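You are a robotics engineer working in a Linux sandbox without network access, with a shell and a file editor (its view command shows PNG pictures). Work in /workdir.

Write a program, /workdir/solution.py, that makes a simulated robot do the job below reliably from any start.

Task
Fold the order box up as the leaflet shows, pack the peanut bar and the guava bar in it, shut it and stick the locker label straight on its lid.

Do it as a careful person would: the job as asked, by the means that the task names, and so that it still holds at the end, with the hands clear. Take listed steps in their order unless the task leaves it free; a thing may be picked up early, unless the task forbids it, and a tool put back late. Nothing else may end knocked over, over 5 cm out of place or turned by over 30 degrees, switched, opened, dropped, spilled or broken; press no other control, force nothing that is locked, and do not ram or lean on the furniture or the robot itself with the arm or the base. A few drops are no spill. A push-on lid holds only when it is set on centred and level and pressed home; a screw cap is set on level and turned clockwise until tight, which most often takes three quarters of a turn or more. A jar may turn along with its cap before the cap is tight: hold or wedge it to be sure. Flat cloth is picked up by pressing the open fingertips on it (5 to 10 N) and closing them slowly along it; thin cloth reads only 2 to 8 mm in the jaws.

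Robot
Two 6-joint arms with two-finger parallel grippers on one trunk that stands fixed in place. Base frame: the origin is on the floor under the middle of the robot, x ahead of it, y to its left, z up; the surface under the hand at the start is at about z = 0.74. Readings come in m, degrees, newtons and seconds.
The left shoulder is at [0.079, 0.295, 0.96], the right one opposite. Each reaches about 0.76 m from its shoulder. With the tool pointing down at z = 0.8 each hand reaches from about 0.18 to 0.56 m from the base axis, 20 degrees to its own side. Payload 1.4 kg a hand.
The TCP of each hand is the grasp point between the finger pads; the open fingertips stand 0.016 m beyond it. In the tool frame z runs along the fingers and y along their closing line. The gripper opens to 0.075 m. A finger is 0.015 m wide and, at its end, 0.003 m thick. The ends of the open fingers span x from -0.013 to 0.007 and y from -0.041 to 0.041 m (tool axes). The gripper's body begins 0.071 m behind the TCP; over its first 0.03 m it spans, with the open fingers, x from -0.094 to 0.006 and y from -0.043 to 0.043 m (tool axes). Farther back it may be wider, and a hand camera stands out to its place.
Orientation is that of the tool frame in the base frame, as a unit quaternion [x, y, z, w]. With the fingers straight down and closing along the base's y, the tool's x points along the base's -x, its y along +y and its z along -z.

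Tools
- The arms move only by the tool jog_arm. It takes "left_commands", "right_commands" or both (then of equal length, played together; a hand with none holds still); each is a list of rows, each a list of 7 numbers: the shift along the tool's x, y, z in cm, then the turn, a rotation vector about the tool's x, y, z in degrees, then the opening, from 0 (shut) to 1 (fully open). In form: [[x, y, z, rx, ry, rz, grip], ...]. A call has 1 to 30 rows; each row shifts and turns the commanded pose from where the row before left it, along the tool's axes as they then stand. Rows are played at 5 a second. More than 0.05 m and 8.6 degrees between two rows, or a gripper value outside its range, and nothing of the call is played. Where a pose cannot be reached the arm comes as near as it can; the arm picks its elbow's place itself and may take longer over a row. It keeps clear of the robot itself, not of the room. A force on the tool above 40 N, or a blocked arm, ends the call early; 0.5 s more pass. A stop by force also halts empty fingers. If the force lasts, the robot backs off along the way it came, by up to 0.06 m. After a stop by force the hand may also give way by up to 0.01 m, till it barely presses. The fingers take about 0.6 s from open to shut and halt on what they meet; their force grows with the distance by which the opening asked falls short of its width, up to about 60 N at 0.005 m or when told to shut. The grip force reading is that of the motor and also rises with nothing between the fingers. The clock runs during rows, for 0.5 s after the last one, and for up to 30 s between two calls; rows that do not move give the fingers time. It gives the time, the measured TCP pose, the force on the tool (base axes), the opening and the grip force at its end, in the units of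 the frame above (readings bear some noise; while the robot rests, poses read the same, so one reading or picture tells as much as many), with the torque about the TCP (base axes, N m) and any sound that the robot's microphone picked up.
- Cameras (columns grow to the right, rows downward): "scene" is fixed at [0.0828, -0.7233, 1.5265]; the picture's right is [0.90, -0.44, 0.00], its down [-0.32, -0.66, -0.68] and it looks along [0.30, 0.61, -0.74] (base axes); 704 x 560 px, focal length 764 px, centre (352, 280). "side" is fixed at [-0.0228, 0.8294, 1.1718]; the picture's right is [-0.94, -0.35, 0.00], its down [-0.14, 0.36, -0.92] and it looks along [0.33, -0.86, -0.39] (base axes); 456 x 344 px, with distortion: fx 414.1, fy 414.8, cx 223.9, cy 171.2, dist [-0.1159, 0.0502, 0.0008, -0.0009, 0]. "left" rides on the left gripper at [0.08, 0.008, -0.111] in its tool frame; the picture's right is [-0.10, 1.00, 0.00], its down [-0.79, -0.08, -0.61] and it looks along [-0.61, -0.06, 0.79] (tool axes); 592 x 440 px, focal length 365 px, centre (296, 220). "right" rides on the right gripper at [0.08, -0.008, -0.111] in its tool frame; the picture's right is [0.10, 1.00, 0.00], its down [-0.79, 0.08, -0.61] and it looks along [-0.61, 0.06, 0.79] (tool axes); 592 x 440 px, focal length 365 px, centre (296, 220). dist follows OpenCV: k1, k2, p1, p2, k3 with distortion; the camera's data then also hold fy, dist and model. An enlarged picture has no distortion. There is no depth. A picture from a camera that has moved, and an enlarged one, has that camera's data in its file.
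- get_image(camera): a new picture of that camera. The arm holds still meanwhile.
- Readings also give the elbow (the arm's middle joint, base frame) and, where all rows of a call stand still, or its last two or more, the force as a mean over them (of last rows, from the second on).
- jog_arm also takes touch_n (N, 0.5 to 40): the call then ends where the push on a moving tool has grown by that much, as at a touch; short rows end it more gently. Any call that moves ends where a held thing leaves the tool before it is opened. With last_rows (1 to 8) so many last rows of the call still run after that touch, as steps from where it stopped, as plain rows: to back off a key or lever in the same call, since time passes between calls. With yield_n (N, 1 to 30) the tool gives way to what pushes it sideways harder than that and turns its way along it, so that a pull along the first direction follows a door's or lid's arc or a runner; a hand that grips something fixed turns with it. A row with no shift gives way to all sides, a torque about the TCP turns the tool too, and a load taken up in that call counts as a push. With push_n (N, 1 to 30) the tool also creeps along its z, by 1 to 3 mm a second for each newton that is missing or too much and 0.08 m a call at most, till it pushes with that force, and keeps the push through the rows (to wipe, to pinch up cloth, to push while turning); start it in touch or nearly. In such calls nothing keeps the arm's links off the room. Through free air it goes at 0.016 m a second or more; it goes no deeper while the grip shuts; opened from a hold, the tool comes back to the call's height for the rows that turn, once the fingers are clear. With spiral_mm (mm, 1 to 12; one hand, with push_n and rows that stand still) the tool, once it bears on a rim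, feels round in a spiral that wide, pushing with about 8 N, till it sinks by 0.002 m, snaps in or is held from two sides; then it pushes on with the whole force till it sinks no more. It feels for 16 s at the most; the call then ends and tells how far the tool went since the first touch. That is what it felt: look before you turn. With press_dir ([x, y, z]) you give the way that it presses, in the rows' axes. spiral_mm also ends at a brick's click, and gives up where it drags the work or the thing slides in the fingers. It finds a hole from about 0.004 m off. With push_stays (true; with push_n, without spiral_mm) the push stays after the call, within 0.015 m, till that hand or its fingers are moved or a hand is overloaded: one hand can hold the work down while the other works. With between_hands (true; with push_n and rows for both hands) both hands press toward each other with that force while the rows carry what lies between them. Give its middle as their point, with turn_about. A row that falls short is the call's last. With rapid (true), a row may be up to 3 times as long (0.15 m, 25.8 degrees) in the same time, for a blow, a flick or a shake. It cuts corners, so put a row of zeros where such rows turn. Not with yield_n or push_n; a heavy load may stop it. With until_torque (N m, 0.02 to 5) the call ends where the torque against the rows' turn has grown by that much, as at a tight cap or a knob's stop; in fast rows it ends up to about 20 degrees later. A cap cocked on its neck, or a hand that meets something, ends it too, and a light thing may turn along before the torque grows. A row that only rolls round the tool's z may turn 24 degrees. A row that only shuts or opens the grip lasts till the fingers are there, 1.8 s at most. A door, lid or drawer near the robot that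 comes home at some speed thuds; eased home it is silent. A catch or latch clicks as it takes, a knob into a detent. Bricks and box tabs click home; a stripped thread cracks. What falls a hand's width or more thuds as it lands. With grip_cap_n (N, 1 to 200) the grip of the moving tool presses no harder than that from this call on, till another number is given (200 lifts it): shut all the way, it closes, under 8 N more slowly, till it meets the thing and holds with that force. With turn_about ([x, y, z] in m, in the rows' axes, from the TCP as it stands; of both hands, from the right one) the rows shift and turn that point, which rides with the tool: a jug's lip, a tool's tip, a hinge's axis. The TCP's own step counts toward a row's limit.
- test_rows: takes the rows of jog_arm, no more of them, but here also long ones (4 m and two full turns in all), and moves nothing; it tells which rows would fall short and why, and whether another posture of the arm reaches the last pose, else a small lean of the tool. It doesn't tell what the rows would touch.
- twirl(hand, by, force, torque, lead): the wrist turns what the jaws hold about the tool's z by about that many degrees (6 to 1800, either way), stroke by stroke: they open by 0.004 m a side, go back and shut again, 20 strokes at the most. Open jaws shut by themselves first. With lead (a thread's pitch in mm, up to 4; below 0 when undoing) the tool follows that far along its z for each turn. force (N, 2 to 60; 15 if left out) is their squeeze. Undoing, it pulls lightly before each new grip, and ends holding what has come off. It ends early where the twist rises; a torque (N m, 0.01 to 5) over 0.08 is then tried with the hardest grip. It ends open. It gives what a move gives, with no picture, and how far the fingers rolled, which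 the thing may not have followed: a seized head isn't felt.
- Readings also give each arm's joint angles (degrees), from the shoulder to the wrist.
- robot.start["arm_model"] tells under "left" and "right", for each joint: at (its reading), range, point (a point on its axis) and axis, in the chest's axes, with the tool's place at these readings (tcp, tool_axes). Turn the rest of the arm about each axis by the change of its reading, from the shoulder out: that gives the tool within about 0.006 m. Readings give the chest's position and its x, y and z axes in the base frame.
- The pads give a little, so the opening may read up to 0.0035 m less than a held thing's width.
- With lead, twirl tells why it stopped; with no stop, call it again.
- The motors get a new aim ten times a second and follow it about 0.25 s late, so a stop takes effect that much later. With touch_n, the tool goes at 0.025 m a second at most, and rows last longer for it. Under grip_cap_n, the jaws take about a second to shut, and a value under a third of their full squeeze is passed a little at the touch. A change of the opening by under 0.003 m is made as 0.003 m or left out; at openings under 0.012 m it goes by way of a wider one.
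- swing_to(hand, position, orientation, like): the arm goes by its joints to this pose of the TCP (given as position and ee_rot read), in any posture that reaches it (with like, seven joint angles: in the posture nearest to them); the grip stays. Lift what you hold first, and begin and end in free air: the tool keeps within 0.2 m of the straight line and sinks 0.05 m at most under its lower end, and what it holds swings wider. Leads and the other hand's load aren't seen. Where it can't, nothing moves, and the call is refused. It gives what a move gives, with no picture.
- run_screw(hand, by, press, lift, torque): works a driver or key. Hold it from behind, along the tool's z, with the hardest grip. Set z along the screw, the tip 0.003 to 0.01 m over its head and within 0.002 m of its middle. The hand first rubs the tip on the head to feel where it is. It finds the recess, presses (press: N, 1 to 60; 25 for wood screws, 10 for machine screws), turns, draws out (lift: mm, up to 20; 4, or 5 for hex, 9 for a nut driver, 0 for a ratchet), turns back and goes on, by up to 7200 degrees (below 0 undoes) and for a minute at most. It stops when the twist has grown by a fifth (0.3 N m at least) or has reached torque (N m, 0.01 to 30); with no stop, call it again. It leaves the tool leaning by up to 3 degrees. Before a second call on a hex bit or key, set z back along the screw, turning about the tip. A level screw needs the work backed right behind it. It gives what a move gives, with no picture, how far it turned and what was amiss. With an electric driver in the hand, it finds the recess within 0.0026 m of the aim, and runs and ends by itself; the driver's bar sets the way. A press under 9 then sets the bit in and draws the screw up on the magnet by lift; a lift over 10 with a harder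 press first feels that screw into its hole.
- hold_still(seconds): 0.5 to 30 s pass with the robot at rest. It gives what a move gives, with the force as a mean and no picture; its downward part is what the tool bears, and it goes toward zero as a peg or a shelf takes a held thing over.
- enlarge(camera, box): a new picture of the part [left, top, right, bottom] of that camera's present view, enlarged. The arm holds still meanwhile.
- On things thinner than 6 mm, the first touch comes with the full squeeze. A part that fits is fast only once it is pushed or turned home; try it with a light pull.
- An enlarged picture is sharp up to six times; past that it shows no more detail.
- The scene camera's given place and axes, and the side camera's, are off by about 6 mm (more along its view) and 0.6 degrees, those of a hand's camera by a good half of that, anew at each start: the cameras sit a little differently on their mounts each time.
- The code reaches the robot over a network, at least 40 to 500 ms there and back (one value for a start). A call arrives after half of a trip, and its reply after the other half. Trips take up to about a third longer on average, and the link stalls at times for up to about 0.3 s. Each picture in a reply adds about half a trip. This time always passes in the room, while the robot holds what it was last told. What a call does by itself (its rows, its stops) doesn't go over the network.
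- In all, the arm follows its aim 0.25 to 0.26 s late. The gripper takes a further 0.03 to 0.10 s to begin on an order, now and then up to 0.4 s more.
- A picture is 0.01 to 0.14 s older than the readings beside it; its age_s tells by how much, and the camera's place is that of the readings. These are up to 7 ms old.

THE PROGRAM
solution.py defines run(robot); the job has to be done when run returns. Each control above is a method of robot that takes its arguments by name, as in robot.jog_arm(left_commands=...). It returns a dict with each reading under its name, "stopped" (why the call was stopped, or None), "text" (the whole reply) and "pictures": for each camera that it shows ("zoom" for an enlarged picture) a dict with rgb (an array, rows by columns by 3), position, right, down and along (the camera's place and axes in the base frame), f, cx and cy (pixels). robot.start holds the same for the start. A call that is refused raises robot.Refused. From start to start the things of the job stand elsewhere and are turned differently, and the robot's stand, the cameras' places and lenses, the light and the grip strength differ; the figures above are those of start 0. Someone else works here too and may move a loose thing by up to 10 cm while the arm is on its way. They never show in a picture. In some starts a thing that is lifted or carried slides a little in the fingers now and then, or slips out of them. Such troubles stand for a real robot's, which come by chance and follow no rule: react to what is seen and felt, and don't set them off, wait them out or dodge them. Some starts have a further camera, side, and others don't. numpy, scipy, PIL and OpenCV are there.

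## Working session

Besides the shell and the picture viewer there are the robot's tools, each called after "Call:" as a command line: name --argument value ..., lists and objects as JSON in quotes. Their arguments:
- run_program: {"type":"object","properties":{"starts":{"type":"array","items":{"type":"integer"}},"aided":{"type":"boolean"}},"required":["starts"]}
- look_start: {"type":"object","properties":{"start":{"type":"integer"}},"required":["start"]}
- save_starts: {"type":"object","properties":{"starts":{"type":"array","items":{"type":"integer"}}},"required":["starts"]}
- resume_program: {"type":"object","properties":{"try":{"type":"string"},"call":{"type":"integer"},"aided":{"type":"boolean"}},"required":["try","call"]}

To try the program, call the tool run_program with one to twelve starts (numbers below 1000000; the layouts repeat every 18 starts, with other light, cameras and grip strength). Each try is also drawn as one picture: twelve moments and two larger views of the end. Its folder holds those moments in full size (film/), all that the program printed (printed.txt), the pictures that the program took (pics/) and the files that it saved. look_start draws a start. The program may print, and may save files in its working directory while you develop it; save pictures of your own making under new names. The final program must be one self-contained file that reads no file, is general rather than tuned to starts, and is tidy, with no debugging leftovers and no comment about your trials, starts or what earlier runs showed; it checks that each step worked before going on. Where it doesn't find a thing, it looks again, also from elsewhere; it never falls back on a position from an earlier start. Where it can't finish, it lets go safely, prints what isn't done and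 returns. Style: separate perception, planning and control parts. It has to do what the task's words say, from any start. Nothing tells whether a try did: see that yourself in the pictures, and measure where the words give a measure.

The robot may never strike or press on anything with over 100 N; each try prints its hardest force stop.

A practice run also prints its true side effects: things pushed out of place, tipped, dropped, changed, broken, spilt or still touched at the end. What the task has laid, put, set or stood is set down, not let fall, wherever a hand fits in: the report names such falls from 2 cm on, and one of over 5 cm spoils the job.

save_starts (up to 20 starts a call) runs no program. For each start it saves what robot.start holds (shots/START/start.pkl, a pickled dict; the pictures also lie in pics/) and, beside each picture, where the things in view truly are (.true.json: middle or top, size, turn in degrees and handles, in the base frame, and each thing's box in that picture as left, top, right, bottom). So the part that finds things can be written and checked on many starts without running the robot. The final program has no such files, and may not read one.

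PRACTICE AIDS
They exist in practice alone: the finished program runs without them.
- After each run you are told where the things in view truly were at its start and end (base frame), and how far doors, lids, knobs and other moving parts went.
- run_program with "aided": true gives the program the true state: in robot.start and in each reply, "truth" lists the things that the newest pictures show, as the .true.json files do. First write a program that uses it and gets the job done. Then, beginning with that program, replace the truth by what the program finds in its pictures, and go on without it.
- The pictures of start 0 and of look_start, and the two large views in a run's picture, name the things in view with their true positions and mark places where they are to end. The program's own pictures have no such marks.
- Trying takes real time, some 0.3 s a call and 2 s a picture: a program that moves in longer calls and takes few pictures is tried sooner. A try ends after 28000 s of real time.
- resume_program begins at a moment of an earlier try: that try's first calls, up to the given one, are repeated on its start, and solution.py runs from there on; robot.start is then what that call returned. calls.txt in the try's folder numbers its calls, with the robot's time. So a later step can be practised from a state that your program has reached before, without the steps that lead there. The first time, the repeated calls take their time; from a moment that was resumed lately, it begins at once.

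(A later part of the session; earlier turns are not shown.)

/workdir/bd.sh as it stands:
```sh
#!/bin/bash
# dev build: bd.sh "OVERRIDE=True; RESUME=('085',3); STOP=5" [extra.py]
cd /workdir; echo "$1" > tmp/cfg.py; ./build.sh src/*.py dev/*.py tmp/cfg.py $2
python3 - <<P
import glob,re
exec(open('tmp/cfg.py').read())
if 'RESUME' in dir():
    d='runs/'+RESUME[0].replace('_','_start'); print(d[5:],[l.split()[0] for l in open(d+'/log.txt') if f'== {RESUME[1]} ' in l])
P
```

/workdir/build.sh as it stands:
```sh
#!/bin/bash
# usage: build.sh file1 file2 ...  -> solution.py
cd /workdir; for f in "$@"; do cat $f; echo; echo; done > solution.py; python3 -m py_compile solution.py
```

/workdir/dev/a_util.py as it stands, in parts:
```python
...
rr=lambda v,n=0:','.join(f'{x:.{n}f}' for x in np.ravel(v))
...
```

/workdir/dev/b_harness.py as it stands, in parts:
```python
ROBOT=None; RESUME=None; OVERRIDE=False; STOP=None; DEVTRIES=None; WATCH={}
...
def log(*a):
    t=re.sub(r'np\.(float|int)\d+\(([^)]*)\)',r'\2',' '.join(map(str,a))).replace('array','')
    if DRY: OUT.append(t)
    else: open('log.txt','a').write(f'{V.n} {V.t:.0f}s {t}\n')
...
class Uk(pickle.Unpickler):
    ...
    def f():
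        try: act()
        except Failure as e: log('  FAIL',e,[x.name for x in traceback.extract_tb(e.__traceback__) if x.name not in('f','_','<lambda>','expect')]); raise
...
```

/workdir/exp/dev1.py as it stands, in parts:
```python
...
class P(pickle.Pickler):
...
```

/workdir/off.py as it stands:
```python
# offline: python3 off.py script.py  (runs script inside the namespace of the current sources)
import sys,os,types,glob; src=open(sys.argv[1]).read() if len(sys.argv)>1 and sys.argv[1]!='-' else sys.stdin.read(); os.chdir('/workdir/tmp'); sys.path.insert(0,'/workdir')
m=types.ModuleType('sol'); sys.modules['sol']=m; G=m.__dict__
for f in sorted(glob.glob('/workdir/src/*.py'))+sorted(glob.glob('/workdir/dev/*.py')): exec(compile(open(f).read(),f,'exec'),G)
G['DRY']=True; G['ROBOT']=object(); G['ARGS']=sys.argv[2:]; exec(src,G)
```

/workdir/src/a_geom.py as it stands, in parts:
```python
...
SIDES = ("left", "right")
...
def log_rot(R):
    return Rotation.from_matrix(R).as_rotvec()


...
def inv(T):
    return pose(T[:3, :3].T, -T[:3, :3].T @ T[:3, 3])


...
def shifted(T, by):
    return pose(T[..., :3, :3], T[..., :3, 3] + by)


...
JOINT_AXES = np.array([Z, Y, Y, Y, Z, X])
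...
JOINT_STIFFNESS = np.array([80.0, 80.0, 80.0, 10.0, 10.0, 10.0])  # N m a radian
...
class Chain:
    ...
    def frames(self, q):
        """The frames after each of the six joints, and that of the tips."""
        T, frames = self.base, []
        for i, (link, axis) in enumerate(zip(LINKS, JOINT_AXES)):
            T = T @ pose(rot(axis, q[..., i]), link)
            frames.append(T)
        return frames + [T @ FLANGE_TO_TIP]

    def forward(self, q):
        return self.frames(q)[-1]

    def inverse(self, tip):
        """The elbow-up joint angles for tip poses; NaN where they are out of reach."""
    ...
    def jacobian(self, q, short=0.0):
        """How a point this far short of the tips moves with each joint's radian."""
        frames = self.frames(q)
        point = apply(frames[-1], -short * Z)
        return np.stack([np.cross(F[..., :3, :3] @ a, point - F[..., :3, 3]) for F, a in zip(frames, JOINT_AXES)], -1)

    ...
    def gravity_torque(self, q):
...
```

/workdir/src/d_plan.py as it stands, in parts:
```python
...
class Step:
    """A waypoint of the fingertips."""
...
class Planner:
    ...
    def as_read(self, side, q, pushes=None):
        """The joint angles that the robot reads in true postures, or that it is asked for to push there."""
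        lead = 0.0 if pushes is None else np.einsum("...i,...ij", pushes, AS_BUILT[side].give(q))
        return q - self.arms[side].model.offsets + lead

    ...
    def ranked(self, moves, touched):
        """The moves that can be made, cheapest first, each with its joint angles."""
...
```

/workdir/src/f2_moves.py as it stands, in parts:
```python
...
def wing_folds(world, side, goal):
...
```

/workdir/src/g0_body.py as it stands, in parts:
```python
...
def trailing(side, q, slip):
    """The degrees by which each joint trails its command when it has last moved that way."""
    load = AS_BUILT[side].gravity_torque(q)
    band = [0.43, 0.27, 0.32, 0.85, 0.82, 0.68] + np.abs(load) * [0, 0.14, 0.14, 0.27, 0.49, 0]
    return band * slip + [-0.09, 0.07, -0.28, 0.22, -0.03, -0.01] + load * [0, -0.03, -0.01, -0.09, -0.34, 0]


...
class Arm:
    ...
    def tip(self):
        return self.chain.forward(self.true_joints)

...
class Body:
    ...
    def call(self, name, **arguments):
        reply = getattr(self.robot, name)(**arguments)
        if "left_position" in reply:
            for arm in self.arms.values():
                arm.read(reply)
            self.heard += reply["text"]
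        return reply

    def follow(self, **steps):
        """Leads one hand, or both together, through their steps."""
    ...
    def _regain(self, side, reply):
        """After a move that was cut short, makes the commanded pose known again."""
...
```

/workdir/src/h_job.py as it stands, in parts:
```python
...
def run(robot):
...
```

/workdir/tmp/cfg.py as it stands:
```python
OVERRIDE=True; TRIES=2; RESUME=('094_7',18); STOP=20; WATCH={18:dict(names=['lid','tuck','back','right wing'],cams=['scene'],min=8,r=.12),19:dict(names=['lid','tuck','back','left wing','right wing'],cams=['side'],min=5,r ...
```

```bash
cd /workdir && cat >> dev/c_replay.py <<'E'
def ck(run,n):
    global JOB,V
    JOB,V=Uk(open('/workdir/runs/%s/ck_%d.pkl'%(run.replace('_','_start'),n),'rb')).load(); return JOB
E
python3 off.py <<'E'
j=ck('095_7',18); w=j.world; P=j.planner; a=P.arms['right']
print(rr(a.model.offsets,1))
for m,q in P.ranked(wing_folds(w,'right',161),['right wing']):
    print(m.note,'%.1f'%m.cost)
m,q=P.ranked(wing_folds(w,'right',161),['right wing'])[0]
for s,qq in zip(m.steps,q):
    r=P.as_read('right',qq); J=a.built.jacobian(r)
    print(rr(r),'load',rr(a.built.gravity_torque(r),1),'dz/deg',rr(J[2]*17.45,1),'band',rr(trailing('right',r,np.ones(6))-trailing('right',r,np.zeros(6)),1))
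E
ls tmp/*.py | head -80
```

```text
-0.1,-0.1,-0.8,-1.9,0.1,-3.2
(0, 0) 0.0
(0, 18) 0.4
(-20, 0) 0.5
(20, 0) 0.5
(-20, 18) 0.9
(20, 18) 0.9
4,41,-2,46,60,-57 load 0.0,10.6,5.1,0.3,-0.4,0.0 dz/deg 0.0,-6.9,-3.9,0.1,2.4,0.3 band 0.4,1.8,1.0,0.9,1.0,0.7
10,42,1,33,59,-47 load 0.0,10.7,5.1,0.5,-0.4,0.0 dz/deg 0.0,-7.2,-4.1,-0.3,2.3,0.3 band 0.4,1.8,1.0,1.0,1.0,0.7
10,39,7,30,58,-47 load 0.0,10.3,5.0,0.5,-0.4,0.0 dz/deg 0.0,-7.0,-4.1,-0.3,2.3,0.3 band 0.4,1.7,1.0,1.0,1.0,0.7
10,33,19,19,58,-43 load 0.0,9.4,4.8,0.6,-0.4,0.0 dz/deg 0.0,-6.6,-4.1,-0.6,2.3,0.3 band 0.4,1.6,1.0,1.0,1.0,0.7
11,28,28,7,57,-38 load 0.0,8.7,4.7,0.8,-0.4,0.0 dz/deg 0.0,-6.5,-4.3,-1.0,2.1,0.2 band 0.4,1.5,1.0,1.1,1.0,0.7
13,25,36,-6,55,-33 load 0.0,8.2,4.6,0.9,-0.3,-0.0 dz/deg 0.0,-6.4,-4.5,-1.5,1.9,0.2 band 0.4,1.4,1.0,1.1,1.0,0.7
15,24,43,-21,54,-27 load 0.0,7.8,4.3,1.1,-0.3,0.0 dz/deg 0.0,-6.5,-4.6,-1.9,1.7,0.1 band 0.4,1.4,0.9,1.1,1.0,0.7
17,25,48,-36,51,-22 load 0.0,7.7,4.1,1.2,-0.2,-0.0 dz/deg 0.0,-6.6,-4.7,-2.4,1.4,0.1 band 0.4,1.3,0.9,1.2,0.9,0.7
19,28,49,-48,49,-18 load 0.0,7.8,3.8,1.3,-0.2,0.0 dz/deg 0.0,-6.9,-4.7,-2.7,1.1,0.1 band 0.4,1.4,0.8,1.2,0.9,0.7
20,32,49,-58,50,-16 load 0.0,8.1,3.5,1.3,-0.2,0.0 dz/deg 0.0,-7.1,-4.6,-2.9,0.9,0.0 band 0.4,1.4,0.8,1.2,0.9,0.7
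20,37,47,-67,50,-14 load 0.0,8.4,3.3,1.4,-0.1,-0.0 dz/deg 0.0,-7.3,-4.5,-3.1,0.7,-0.0 band 0.4,1.5,0.8,1.2,0.9,0.7
20,32,49,-56,50,-16 load 0.0,8.0,3.6,1.3,-0.2,-0.0 dz/deg 0.0,-7.0,-4.6,-2.9,0.9,0.0 band 0.4,1.4,0.8,1.2,0.9,0.7
19,27,49,-45,49,-19 load 0.0,7.7,3.9,1.3,-0.2,0.0 dz/deg 0.0,-6.8,-4.7,-2.7,1.2,0.1 band 0.4,1.3,0.9,1.2,0.9,0.7
16,24,45,-28,53,-25 load 0.0,7.7,4.3,1.1,-0.3,-0.0 dz/deg 0.0,-6.6,-4.7,-2.2,1.5,0.1 band 0.4,1.4,0.9,1.2,1.0,0.7
13,24,45,-25,54,-27 load 0.0,7.6,4.2,1.1,-0.3,-0.0 dz/deg 0.0,-6.4,-4.6,-2.0,1.6,0.1 band 0.4,1.3,0.9,1.1,1.0,0.7
6,18,44,-11,59,-36 load 0.0,7.2,4.6,1.0,-0.3,0.0 dz/deg 0.0,-6.0,-4.5,-1.6,1.9,0.1 band 0.4,1.3,1.0,1.1,1.0,0.7
tmp/cal.py
tmp/cal1.py
tmp/cal2.py
tmp/cal3.py
tmp/cal4.py
tmp/cfg.py
tmp/col.py
tmp/d2.py
tmp/d3.py
tmp/dryall.py
tmp/eardp.py
tmp/esw.py
tmp/esw2.py
tmp/fing.py
tmp/fr.py
tmp/fr2.py
tmp/geo.py
tmp/kin0.py
tmp/lab.py
tmp/lay.py
tmp/probe.py
tmp/probe2.py
tmp/probe3.py
tmp/r1.py
tmp/rect.py
tmp/rep.py
tmp/sweep.py
tmp/t1.py
tmp/top.py
tmp/wsw.py
tmp/x.py
```

```bash
cd /workdir && python3 off.py <<'E'
import glob
for run in sorted(glob.glob('/workdir/runs/088_*'))+['/workdir/runs/094_start7','/workdir/runs/095_start7']:
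    r=run.split('/')[-1].replace('start','')
    for side in SIDES:
        o=[]
        for n in range(1,22):
            try: j=ck(r,n)
            except Exception as e: continue
            a=j.hands.arms[side]
            if np.abs(a.push).max()>0: continue
            o.append('%d:%d'%(n,np.linalg.norm((a.tip-a.aim)[:3,3])*1e3))
        print(r,side[0],' '.join(o))
E
grep -h ">>" runs/088_start7/log.txt | cut -c1-150
```

```text
088_0 l 1:0 2:2 3:2 4:1 5:3 6:2 13:0 14:1 15:2 16:3 17:1 19:1
088_0 r 1:0 2:4 7:4 8:2 9:2 10:2 11:2 12:2 13:2 14:2 15:1 16:1 18:6 19:5
088_1 l 
088_1 r 
088_11 l 1:2 2:3
088_11 r 1:0 2:4
088_12 l 1:0 2:2 4:1 5:2 6:2 13:2 14:3 15:2 16:1 17:2 19:1
088_12 r 1:2 2:5 3:2 7:3 8:4 9:4 10:4 11:4 12:4 13:3 14:2 15:1 16:1 18:17 19:14
088_17 l 1:0 2:2 5:5 6:4
088_17 r 1:0 2:1 3:4 4:3 7:4 8:5 9:5 10:5 11:3 12:3
088_6 l 1:0 2:3 3:4 5:5 6:4 9:5 10:5 11:5 12:5 13:2 14:1 15:4 16:3 17:4 19:3
088_6 r 1:0 2:2 4:2 7:2 8:3 13:2 14:1 15:0 16:0 18:3 19:4
088_7 l 1:0 2:4 5:3 6:3 13:4 14:2 15:3 16:3 17:4
088_7 r 1:0 2:3 3:2 4:5 7:3 8:5 9:5 10:5 11:5 12:5 13:3 14:12 15:16 16:16 18:15
088_8 l 1:0 2:2 3:2 5:3 6:2 13:2 14:2 15:4 16:2 17:2 19:2
088_8 r 1:0 2:2 4:2 7:3 8:4 9:4 10:4 11:4 12:4 13:4 14:2 15:2 16:2 18:4 19:2
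094_7 l 16:3 17:3 18:4
094_7 r 16:16 17:14
095_7 l 18:4
095_7 r 19:13
413 710s   >> heard: click, click
467 814s   >> stopped in row 13 (right hand): the held thing left the tool; the commanded pose is now the measured one
471 820s   >> heard: click, click
482 830s   >> stopped in row 4 (right hand): the held thing left the tool; the commanded pose is now the measured one
```

```bash
cd /workdir && grep -n swing runs/08[68]_*/calls.txt | cut -c1-160; grep ">> stopped" runs/08[68]_*/log.txt | cut -c1-120
```

```text
runs/086_start0/calls.txt:360:360 723.4 s swing_to
runs/086_start0/calls.txt:361:361 724.4 s swing_to
runs/086_start0/calls.txt:400:400 801.7 s swing_to
runs/086_start0/calls.txt:401:401 802.7 s swing_to
runs/086_start0/calls.txt:483:483 952.4 s swing_to
runs/086_start0/calls.txt:484:484 953.4 s swing_to
runs/086_start2/calls.txt:376:376 706.0 s swing_to
runs/086_start2/calls.txt:377:377 706.9 s swing_to
runs/086_start2/calls.txt:438:438 818.6 s swing_to
runs/086_start2/calls.txt:439:439 819.5 s swing_to
runs/086_start7/calls.txt:437:437 865.8 s swing_to
runs/086_start7/calls.txt:438:438 866.7 s swing_to
runs/088_start0/calls.txt:361:361 706.7 s swing_to
runs/088_start0/calls.txt:362:362 707.7 s swing_to
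runs/088_start0/calls.txt:364:364 710.6 s swing_to
runs/088_start0/calls.txt:365:365 711.6 s swing_to
runs/088_start0/calls.txt:460:460 878.3 s swing_to
runs/088_start12/calls.txt:423:423 798.4 s swing_to
runs/088_start17/calls.txt:408:408 718.6 s swing_to
runs/088_start17/calls.txt:409:409 719.4 s swing_to
runs/088_start6/calls.txt:659:659 1269.2 s swing_to
runs/088_start6/calls.txt:671:671 1292.3 s swing_to
runs/088_start6/calls.txt:686:686 1318.9 s swing_to
runs/088_start7/calls.txt:468:468 814.4 s swing_to
runs/088_start7/calls.txt:469:469 815.3 s swing_to
runs/088_start7/calls.txt:483:483 831.2 s swing_to
runs/088_start8/calls.txt:749:749 1283.4 s swing_to
runs/088_start8/calls.txt:750:750 1284.3 s swing_to
runs/088_start8/calls.txt:754:754 1288.7 s swing_to
runs/088_start8/calls.txt:755:755 1289.6 s swing_to
runs/088_start8/calls.txt:759:759 1293.8 s swing_to
runs/088_start8/calls.txt:760:760 1294.7 s swing_to
runs/086_start0/log.txt:359 722s   >> stopped in row 13 (left hand): the held thing left the tool; the commanded pose is
runs/086_start0/log.txt:399 801s   >> stopped in row 10 (left hand): the force on the tool passed its limit at 45 N (the
runs/086_start0/log.txt:482 951s   >> stopped in row 10 (left hand): the force on the tool passed its limit at 42 N (the
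runs/086_start2/log.txt:375 705s   >> stopped in row 14 (left hand): the held thing left the tool; the commanded pose is
runs/086_start2/log.txt:437 818s   >> stopped in row 12 (left hand): the force on the tool passed its limit at 40 N (the
runs/086_start7/log.txt:436 865s   >> stopped in row 8 (right hand): the force on the tool passed its limit at 41 N (the
runs/088_start0/log.txt:360 706s   >> stopped in row 11 (left hand): the force on the tool passed its limit at 40 N (the
runs/088_start0/log.txt:363 710s   >> stopped in row 3 (right hand): the held thing left the tool; the commanded pose is
runs/088_start0/log.txt:459 877s   >> stopped in row 8 (left hand): the held thing left the tool; the commanded pose is 
runs/088_start12/log.txt:422 798s   >> stopped in row 1 (left hand): the held thing left the tool; the commanded pose is
runs/088_start17/log.txt:407 718s   >> stopped in row 9 (left hand): the held thing left the tool; the commanded pose is
runs/088_start7/log.txt:467 814s   >> stopped in row 13 (right hand): the held thing left the tool; the commanded pose i
runs/088_start7/log.txt:482 830s   >> stopped in row 4 (right hand): the held thing left the tool; the commanded pose is
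```

```bash
cd /workdir && python3 off.py <<'E'
for r,ns in (('088_7',(12,13,14,15,16,18)),('094_7',(17,)),('095_7',(19,)),('088_12',(16,18,19))):
  for n in ns:
    j=ck(r,n); a=j.hands.arms['right']
    C=a.built.forward(a.q+trailing('right',a.q,a.slip)); A=C@inv(a.command)
    print(r,n,V.n,'at',rr(a.tip[:3,3]*1e3),'dp',rr((C-a.command)[:3,3]*1e3,1),'rot',rr(np.degrees(log_rot(A[:3,:3])),1),'dq',rr(a.built.inverse(a.command)-a.q-trailing('right',a.q,a.slip),1),'trim',rr(a.trim,1))
E
sed -n '465,472p;480,486p' runs/088_start7/calls.txt; awk '$1>=440 && $1<=500' runs/088_start7/log.txt | cut -c1-170
```

```text
088_7 12 341 at 366,-120,791 dp 5.0,-1.0,1.0 rot -0.1,-0.6,-0.1 dq 0.3,-0.2,0.6,0.2,0.2,0.3 trim 0.0,0.0,0.0,0.0,0.0,0.0
088_7 13 435 at 430,-238,927 dp 1.2,-1.9,-3.0 rot 0.0,0.5,-0.0 dq 0.3,-0.9,0.5,-0.3,-0.0,0.3 trim 0.0,0.0,0.0,0.0,0.0,0.0
088_7 14 499 at 369,-65,815 dp -2.0,-0.8,-11.9 rot -1.3,0.4,0.3 dq -0.4,-1.6,-0.5,1.0,0.6,-0.0 trim 0.0,0.0,0.0,0.0,0.0,0.0
088_7 15 548 at 423,-234,915 dp -5.4,1.5,-15.0 rot -0.2,2.0,0.0 dq -0.3,-1.1,-2.0,1.3,0.1,-0.4 trim 0.0,0.0,0.0,0.0,0.0,0.0
088_7 16 573 at 423,-234,915 dp -5.4,1.5,-14.9 rot -0.2,2.0,0.0 dq -0.3,-1.1,-2.0,1.3,0.1,-0.4 trim 0.0,0.0,0.0,0.0,0.0,0.0
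088_7 18 638 at 408,-119,850 dp -2.7,-0.7,-15.1 rot -0.2,1.5,-0.6 dq -0.0,-2.0,-1.0,1.9,0.4,-0.6 trim -0.0,-0.0,-0.0,0.0,-0.0,-0.0
094_7 17 588 at 386,-10,927 dp -4.2,2.0,-13.2 rot -0.0,1.6,0.3 dq -0.5,-2.2,-0.5,1.6,-0.1,-1.1 trim 0.0,0.0,0.0,0.0,0.0,0.0
095_7 19 675 at 408,-116,850 dp -3.2,0.8,-13.8 rot -0.3,1.5,-0.4 dq -0.3,-2.0,-1.0,2.2,0.6,-0.8 trim -0.0,-0.0,-0.0,0.0,0.0,-0.0
088_12 16 487 at 381,-241,929 dp 1.0,-0.6,-0.5 rot 0.1,0.2,0.7 dq 0.1,-0.7,0.8,-0.7,-0.0,0.9 trim 0.0,0.0,0.0,0.0,0.0,0.0
088_12 18 558 at 398,-110,848 dp -4.3,-1.4,-16.7 rot -0.9,2.0,0.5 dq -0.0,-2.6,-0.0,-0.0,0.3,0.8 trim 0.0,-0.0,-0.0,0.0,-0.0,-0.0
088_12 19 604 at 376,-241,916 dp -3.2,-0.7,-13.5 rot -1.1,2.4,0.5 dq -0.5,-2.0,-0.5,0.2,1.1,-0.1 trim 0.0,0.0,0.0,0.0,0.0,0.0
465 801.0 s jog_arm
466 809.7 s hold_still
467 813.6 s jog_arm
468 814.4 s swing_to
469 815.3 s swing_to
470 817.0 s jog_arm
471 819.9 s jog_arm
472 821.5 s jog_arm
480 826.4 s enlarge
481 826.7 s enlarge
482 830.4 s jog_arm
483 831.2 s swing_to
484 832.9 s jog_arm
485 837.4 s jog_arm
486 841.1 s jog_arm
452 769s    look 0.92 ro=16 rt=15
452 769s  # side_rolls R (1, 24, -10) c0.5  | hold L (-10, 88.0, 59.6) c0.2 
463 791s    look 0.89 lt=92
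467 814s   >> stopped in row 13 (right hand): the held thing left the tool; the commanded pose is now the measured one
471 820s   >> heard: click, click
481 824s    look 0.25 E5.3,3.2,1.8 TILT23 li=86 rbe=90 ro=90 rt=81 ri=98
481 824s  # top_presses R 10 c0.5 
482 830s   >> stopped in row 4 (right hand): the held thing left the tool; the commanded pose is now the measured one
489 841s    look 0.91 box 386,23,-1.8 li=90?
499 851s    look 0.87 box 390,24,-0.6 rfe=90(!82) rt=91(!73) ri=88(!103)
499 851s == 14 packing the peanut bar (real 1501 cpu 104)
```

```bash
cd /workdir && awk '$1>=487 && $1<=610' runs/088_start12/log.txt | cut -c1-170; grep -h ">>" runs/08[5-9]_*/log.txt runs/09*/log.txt | cut -d' ' -f3- | sed 's/[0-9.-]\+/N/g' | sort | uniq -c | sort -rn | head -20; grep -v -E "jog_arm|enlarge|hold_still" runs/088_start12/calls.txt
```

```text
487 910s    in box True -2,31,9 yaw -1 tilt 0
487 910s == 16 left wing (real 1494 cpu 72)
487 910s  # wing_folds L -20 c12.8 lw:-1@1 | hold R 38 c0.0 
492 917s    look 0.76 box 378,34,2.3 lw=0?
501 932s    look 0.81 box 375,33,1.7 lw=-85(!0)
523 969s    look 0.89 lw=102
523 969s == 17 right wing (real 1649 cpu 73)
523 969s  # wing_folds R 0 c2.6 feeder:11@1 | hold L 38 c0.0 
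558 1031s    look 0.88 box 372,33,1.0 rw=103
558 1031s == 18 shutting the lid (real 1798 cpu 75)
558 1031s  # tuck_folds L (-1, 30, 0) c0.3 
576 1073s    look 0.86 box 370,32,0.4 tuck=69
576 1073s  # lid_shuts L 25 c0.8 front:3@8
597 1097s    look 0.89 box 391,24,-0.7 back=91 lid=75 tuck=101(!114)
604 1118s    look 0.81 lid=91(!85) tuck=88(!115)
604 1118s == 19 label (real 1950 cpu 79)
604 1118s  # label_takes R (40, -1, 0, 0) c0.0 
607 1126s    spot right label 569,-231,19.1 E3.5,1.3,-0.0
     14   >> heard: click, click
      6   >> stopped in row N (left hand): the held thing left the tool; the commanded pose is now the measured one
      4   >> the left forearm leant on something, up to N N
      4   >> stopped in row N (left hand): the force on the tool passed its limit at N N (the readings are from after the
      3   >> stopped in row N (right hand): the held thing left the tool; the commanded pose is now the measured one
      2   >> right hand out of reach, approached as far as the arm can: row N (row N: the arm would meet the other arm; sho
      2   >> left hand out of reach, approached as far as the arm can: row N (row N: the arm would meet the other arm; sh
      1   >> stopped in row N (right hand): the force on the tool passed its limit at N N (the readings are from after the
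      1   >> right hand out of reach, approached as far as the arm can: row N (row N: the arm would meet the other arm; s
      1   >> left hand out of reach, approached as far as the arm can: row N (row N: the arm would meet the robot's body; s
      1   >> left hand out of reach, approached as far as the arm can: row N (row N: the arm would meet the other arm; shor
      1   >> left hand out of reach, approached as far as the arm can: row N (row N: the arm can't take that pose from this
423 798.4 s swing_to
```

```bash
cd /workdir && cat > exp/e51.py <<'E'
def main(job):
    b=job.hands.body
    def show(tag,r):
        for s,a in b.arms.items():
            F=a.built.frames(a.q); axes=np.array([f[:3,:3]@x for f,x in zip(F,JOINT_AXES)])
            tau=np.array(r[s+'_force'])@a.built.jacobian(a.q,.016)+axes@np.array(r[s+'_moment'])
            lag=-np.degrees(tau/JOINT_STIFFNESS)
            log(tag,s,'F',r[s+'_force'],'lagF',rr(lag,1),'mine',rr(a.built.inverse(a.command)-a.q,1),'dp',rr((a.built.forward(a.q+lag)-a.command)[:3,3]*1e3,1))
    show('start',ROBOT.start) if 'left_force' in ROBOT.start else 0
    r=b.call('hold_still',seconds=1); show('still',r); log(r['text'].replace('\n',' | '))
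    a=b.arms['right']; T=a.aim
    def wiggle():
        for dz in (.03,0):
            b.follow(right=[Step(shifted(T,dz*Z),a.aimed_opening)]); r=b.call('hold_still',seconds=.5); show('dz%g'%dz,r)
        return r
    r=wiggle()
    b._regain('right',r); show('regained',b.call('hold_still',seconds=.5)); wiggle()
    b.follow(right=[Step(shifted(T,.03*Z),a.aimed_opening)]); r=b.call('hold_still',seconds=.5)
    b._regain('right',r); show('regained up',b.call('hold_still',seconds=.5)); wiggle()
E
./bd.sh "OVERRIDE=True; TRIES=1; RESUME=('088_7',16)" exp/e51.py
```

```text
088_start7 ['573']
```

Call:
resume_program --try "088_start7" --call 573 --aided true

```text
start 7: the program ran to its end; ended at 983 s after 19 calls; force stops 0; side effects: none; picture: runs/096_start7/film.png
truly, at the start (base frame, m): order box middle [0.375, -0.113, 0.741], turned -105.0 degrees; peanut bar middle [0.368, 0.25, 0.748], turned 167.0 degrees; order box inside top [0.379, -0.114, 0.743], turned -105.0 degrees; guava bar middle [0.535, 0.125, 0.748], turned -66.0 degrees; locker label middle [0.565, -0.361, 0.815], turned -119.0 degrees; order box right outer wall middle [0.344, -0.231, 0.741], turned to -0.0 degrees (shut 90.0, open 0.0); order box right wall top middle [0.335, -0.263, 0.741], turned to 0.0 degrees (shut 90.0, open 0.0); order box right front ear middle [0.264, -0.203, 0.741], turned to -0.0 degrees (shut 90.0, open 0.0); order box right inner wall middle [0.327, -0.294, 0.741], turned to 0.0 degrees (shut 90.0, open 0.0); order box right back ear middle [0.427, -0.246, 0.741], turned to 0.0 degrees (shut 90.0, open 0.0); order box front wall middle [0.292, -0.091, 0.741], turned to 0.0 degrees (shut 90.0, open 0.0); order box back wall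 middle [0.458, -0.135, 0.741], turned to -0.0 degrees (shut 90.0, open 0.0); order box left front ear middle [0.323, 0.019, 0.741], turned to -0.0 degrees (shut 90.0, open 0.0); order box right lid wing middle [0.513, -0.256, 0.741], turned to 0.0 degrees (shut 90.0, open 0.0); order box left outer wall middle [0.406, 0.005, 0.741], turned to -0.0 degrees (shut 90.0, open 0.0); order box left wall top middle [0.414, 0.037, 0.741], turned to 0.0 degrees (shut 90.0, open 0.0)
truly, at the end (base frame, m): order box middle [0.387, 0.025, 0.741], turned -90.0 degrees; peanut bar middle [0.391, -0.005, 0.751], turned 91.0 degrees; order box inside top [0.391, 0.025, 0.743], turned -90.0 degrees; guava bar middle [0.385, 0.057, 0.751], turned -90.0 degrees; locker label middle [0.565, -0.361, 0.815], turned -119.0 degrees; order box lid middle [0.445, 0.025, 0.854], turned to -0.4 degrees (shut 90.0, open 0.0); order box left wall top middle [0.387, 0.115, 0.799], turned to 93.6 degrees (shut 90.0, open 0.0); order box front wall middle [0.33, 0.025, 0.77], turned to 89.4 degrees (shut 90.0, open 0.0); order box left inner wall middle [0.387, 0.112, 0.771], turned to 85.7 degrees (shut 90.0, open 0.0); order box left front ear middle [0.355, 0.115, 0.769], turned to 89.5 degrees (shut 90.0, open 0.0); order box left outer wall middle [0.387, 0.119, 0.771], turned to 89.5 degrees (shut 90.0, open 0.0); order box back wall middle [0.444, 0.025, 0.771], turned to 89.4 degrees (shut 90.0, open 0.0); order box left lid wing middle [0.445, 0.128, 0.855], turned to 0.4 degrees (shut 90.0, open 0.0); order box tuck flap middle [0.446, 0.025, 0.935], turned to 0.3 degrees (shut 90.0, open 0.0); order box right wall top middle [0.387, -0.065, 0.799], turned to 90.8 degrees (shut 90.0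, open 0.0); order box right inner wall middle [0.387, -0.061, 0.771], turned to 88.5 degrees (shut 90.0, open 0.0)
truly, parts that move: order box right outer wall turns from 90 (shut) to 0 (open) degrees: -0 at the start, -0 to -0 on the way, -0 at the end; order box right wall top turns from 90 (shut) to 0 (open) degrees: 0 at the start, 0 to 90.8 on the way, 90.8 at the end; order box right front ear turns from 90 (shut) to 0 (open) degrees: -0 at the start, -0 to -0 on the way, -0 at the end; order box right inner wall turns from 90 (shut) to 0 (open) degrees: 0 at the start, 0 to 88.5 on the way, 88.5 at the end; order box right back ear turns from 90 (shut) to 0 (open) degrees: 0 at the start, 0 to 0 on the way, 0 at the end; order box front wall turns from 90 (shut) to 0 (open) degrees: 0 at the start, 0 to 89.4 on the way, 89.4 at the end; order box back wall turns from 90 (shut) to 0 (open) degrees: -0 at the start, -0 to 89.4 on the way, 89.4 at the end; order box left front ear turns from 90 (shut) to 0 (open) degrees: -0 at the start, -0 to 89.5 on the way, 89.5 at the end
```

```bash
cd /workdir; cut -d' ' -f1,3- runs/096*/log.txt | cut -c1-900
```

```text
573 start left F [0.9, 1.8, -4.0] lagF -0.5,-1.1,-1.0,-2.2,-0.7,-0.7 mine -0.3,-1.4,-1.1,1.2,0.6,-0.9 dp 5.3,-13.3,1.3
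573 start right F [-8.8, 1.6, -1.3] lagF -0.7,-0.5,-1.8,-11.5,-0.6,-2.3 mine -0.8,0.3,-3.4,2.4,1.1,-1.1 dp 55.4,-3.5,-3.1
574 still left F [0.0, 1.3, -4.1] lagF -0.2,-1.2,-1.0,-2.5,0.3,-0.7 mine -0.3,-1.4,-1.1,0.8,0.6,-0.9 dp 9.1,-9.3,2.4
574 still right F [-8.8, 1.2, -2.9] lagF -0.6,-0.9,-2.1,-11.1,0.2,-2.3 mine -0.8,0.3,-3.4,2.3,1.1,-1.1 dp 54.8,-0.1,1.7
574 t: 960.6 | left_position: [0.3675, 0.0402, 0.8504] | left_ee_rot: [0.023, 0.962, -0.004, 0.27] | left_force: [0.0, 1.3, -4.1] | left_mean force: [0.31, 1.62, -4.16] | left_moment: [-0.06, 0.0, -0.12] | left_opening: 0.0603 | left_finger_force: 0.0 | left_joint angles: [45.0, 21.2, 0.0, 111.8, 22.9, 110.7, 37.7] | left_elbow: [0.1419, 0.2182, 1.206] | right_position: [0.4206, -0.2434, 0.9283] | right_ee_rot: [0.715, -0.648, -0.226, -0.137] | right_force: [-8.8, 1.2, -2.9] | right_mean force: [-8.67, 1.44, -2.3] | right_moment: [-0.11, -0.06, -0.06] | right_opening: 0.075 | right_finger_force: 0.1 | right_joint angles: [2.0, 27.6, 0.0, 82.4, 78.4, 60.5, -95.8] | right_elbow: [0.202, -0.295, 1.194] | chest position: [-0.0001, 0.0, 0.96] | chest axes: [[1.0, 0.0, 0.0], [0.0, 1.0, 0.0], [0.0, 0.0, 1.0]]
576 dz0.03 left F [0.5, 1.3, -4.8] lagF -0.3,-1.3,-1.1,-2.1,-0.1,-0.7 mine -0.3,-1.4,-1.1,0.8,0.6,-0.9 dp 6.9,-9.9,2.7
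576 dz0.03 right F [-8.5, 1.3, -3.9] lagF -0.6,-1.0,-2.0,-10.6,0.3,-2.2 mine -0.8,0.3,-4.1,2.9,1.1,-1.1 dp 52.1,-0.5,-0.9
578 dz0 left F [0.2, 1.8, -3.9] lagF -0.4,-1.1,-1.1,-2.7,-0.1,-0.7 mine -0.3,-1.4,-1.1,0.8,0.6,-0.9 dp 8.2,-11.8,2.3
578 dz0 right F [1.6, 1.0, 3.0] lagF -0.2,0.7,0.7,1.2,-1.3,-0.2 mine -0.8,0.0,-1.6,0.9,1.1,-1.0 dp -14.6,-4.0,-14.6
580 regained left F [0.3, 1.2, -4.0] lagF -0.2,-1.1,-0.9,-1.9,0.2,-0.5 mine -0.3,-1.4,-1.1,0.8,0.6,-0.9 dp 6.4,-7.1,0.3
580 regained right F [0.7, 0.5, 0.4] lagF -0.1,0.1,0.2,0.9,-0.3,0.1 mine -0.1,0.1,-0.0,-0.1,0.0,-0.2 dp -5.5,-1.5,-0.8
582 dz0.03 left F [0.3, 1.3, -5.7] lagF -0.2,-1.6,-1.3,-2.6,0.4,-0.7 mine -0.3,-1.4,-1.1,0.8,0.6,-0.9 dp 11.1,-11.1,6.9
582 dz0.03 right F [-0.8, 1.1, -4.2] lagF -0.3,-1.0,-0.8,-0.1,0.5,-0.1 mine -0.6,-1.4,-1.3,1.0,1.0,-1.1 dp 1.7,0.1,-5.8
584 dz0 left F [0.1, 1.6, -4.2] lagF -0.3,-1.2,-1.1,-2.7,0.2,-0.6 mine -0.3,-1.4,-1.1,0.8,0.6,-0.9 dp 9.1,-10.7,3.1
584 dz0 right F [6.0, 0.6, 2.1] lagF 0.1,0.5,1.4,7.5,-0.8,1.0 mine -0.5,-0.3,0.4,-0.4,0.8,-0.9 dp -41.7,-2.7,-3.5
588 regained up left F [0.3, 1.0, -4.1] lagF -0.2,-1.1,-0.9,-1.7,0.4,-0.5 mine -0.3,-1.4,-1.1,0.8,0.6,-0.9 dp 6.2,-5.5,-0.1
588 regained up right F [-0.4, 0.9, -0.5] lagF -0.3,-0.1,-0.1,-0.3,-0.7,0.0 mine -0.0,0.1,-0.2,0.3,-0.0,-0.1 dp 2.5,-3.5,0.3
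590 dz0.03 left F [0.9, 1.6, -2.9] lagF -0.5,-0.8,-0.7,-1.2,-0.9,-0.6 mine -0.3,-1.4,-1.1,0.8,0.6,-0.9 dp -0.6,-7.4,-5.2
590 dz0.03 right F [-0.1, -0.9, 2.7] lagF 0.3,0.7,0.4,-0.5,-0.2,-0.4 mine 0.4,1.4,0.7,0.3,-0.7,-0.5 dp 4.8,1.1,5.5
592 dz0 left F [-0.2, 1.4, -4.1] lagF -0.2,-1.2,-1.1,-2.6,0.2,-0.9 mine -0.3,-1.4,-1.1,0.8,0.6,-0.9 dp 9.4,-9.8,2.6
592 dz0 right F [2.4, -0.4, 1.9] lagF 0.3,0.4,0.7,2.6,-0.5,-0.0 mine 0.4,1.1,0.4,-0.9,-0.7,-0.3 dp -16.3,-0.6,5.5
592 DONE
592 end real 15 cpu 1 pics 320
```

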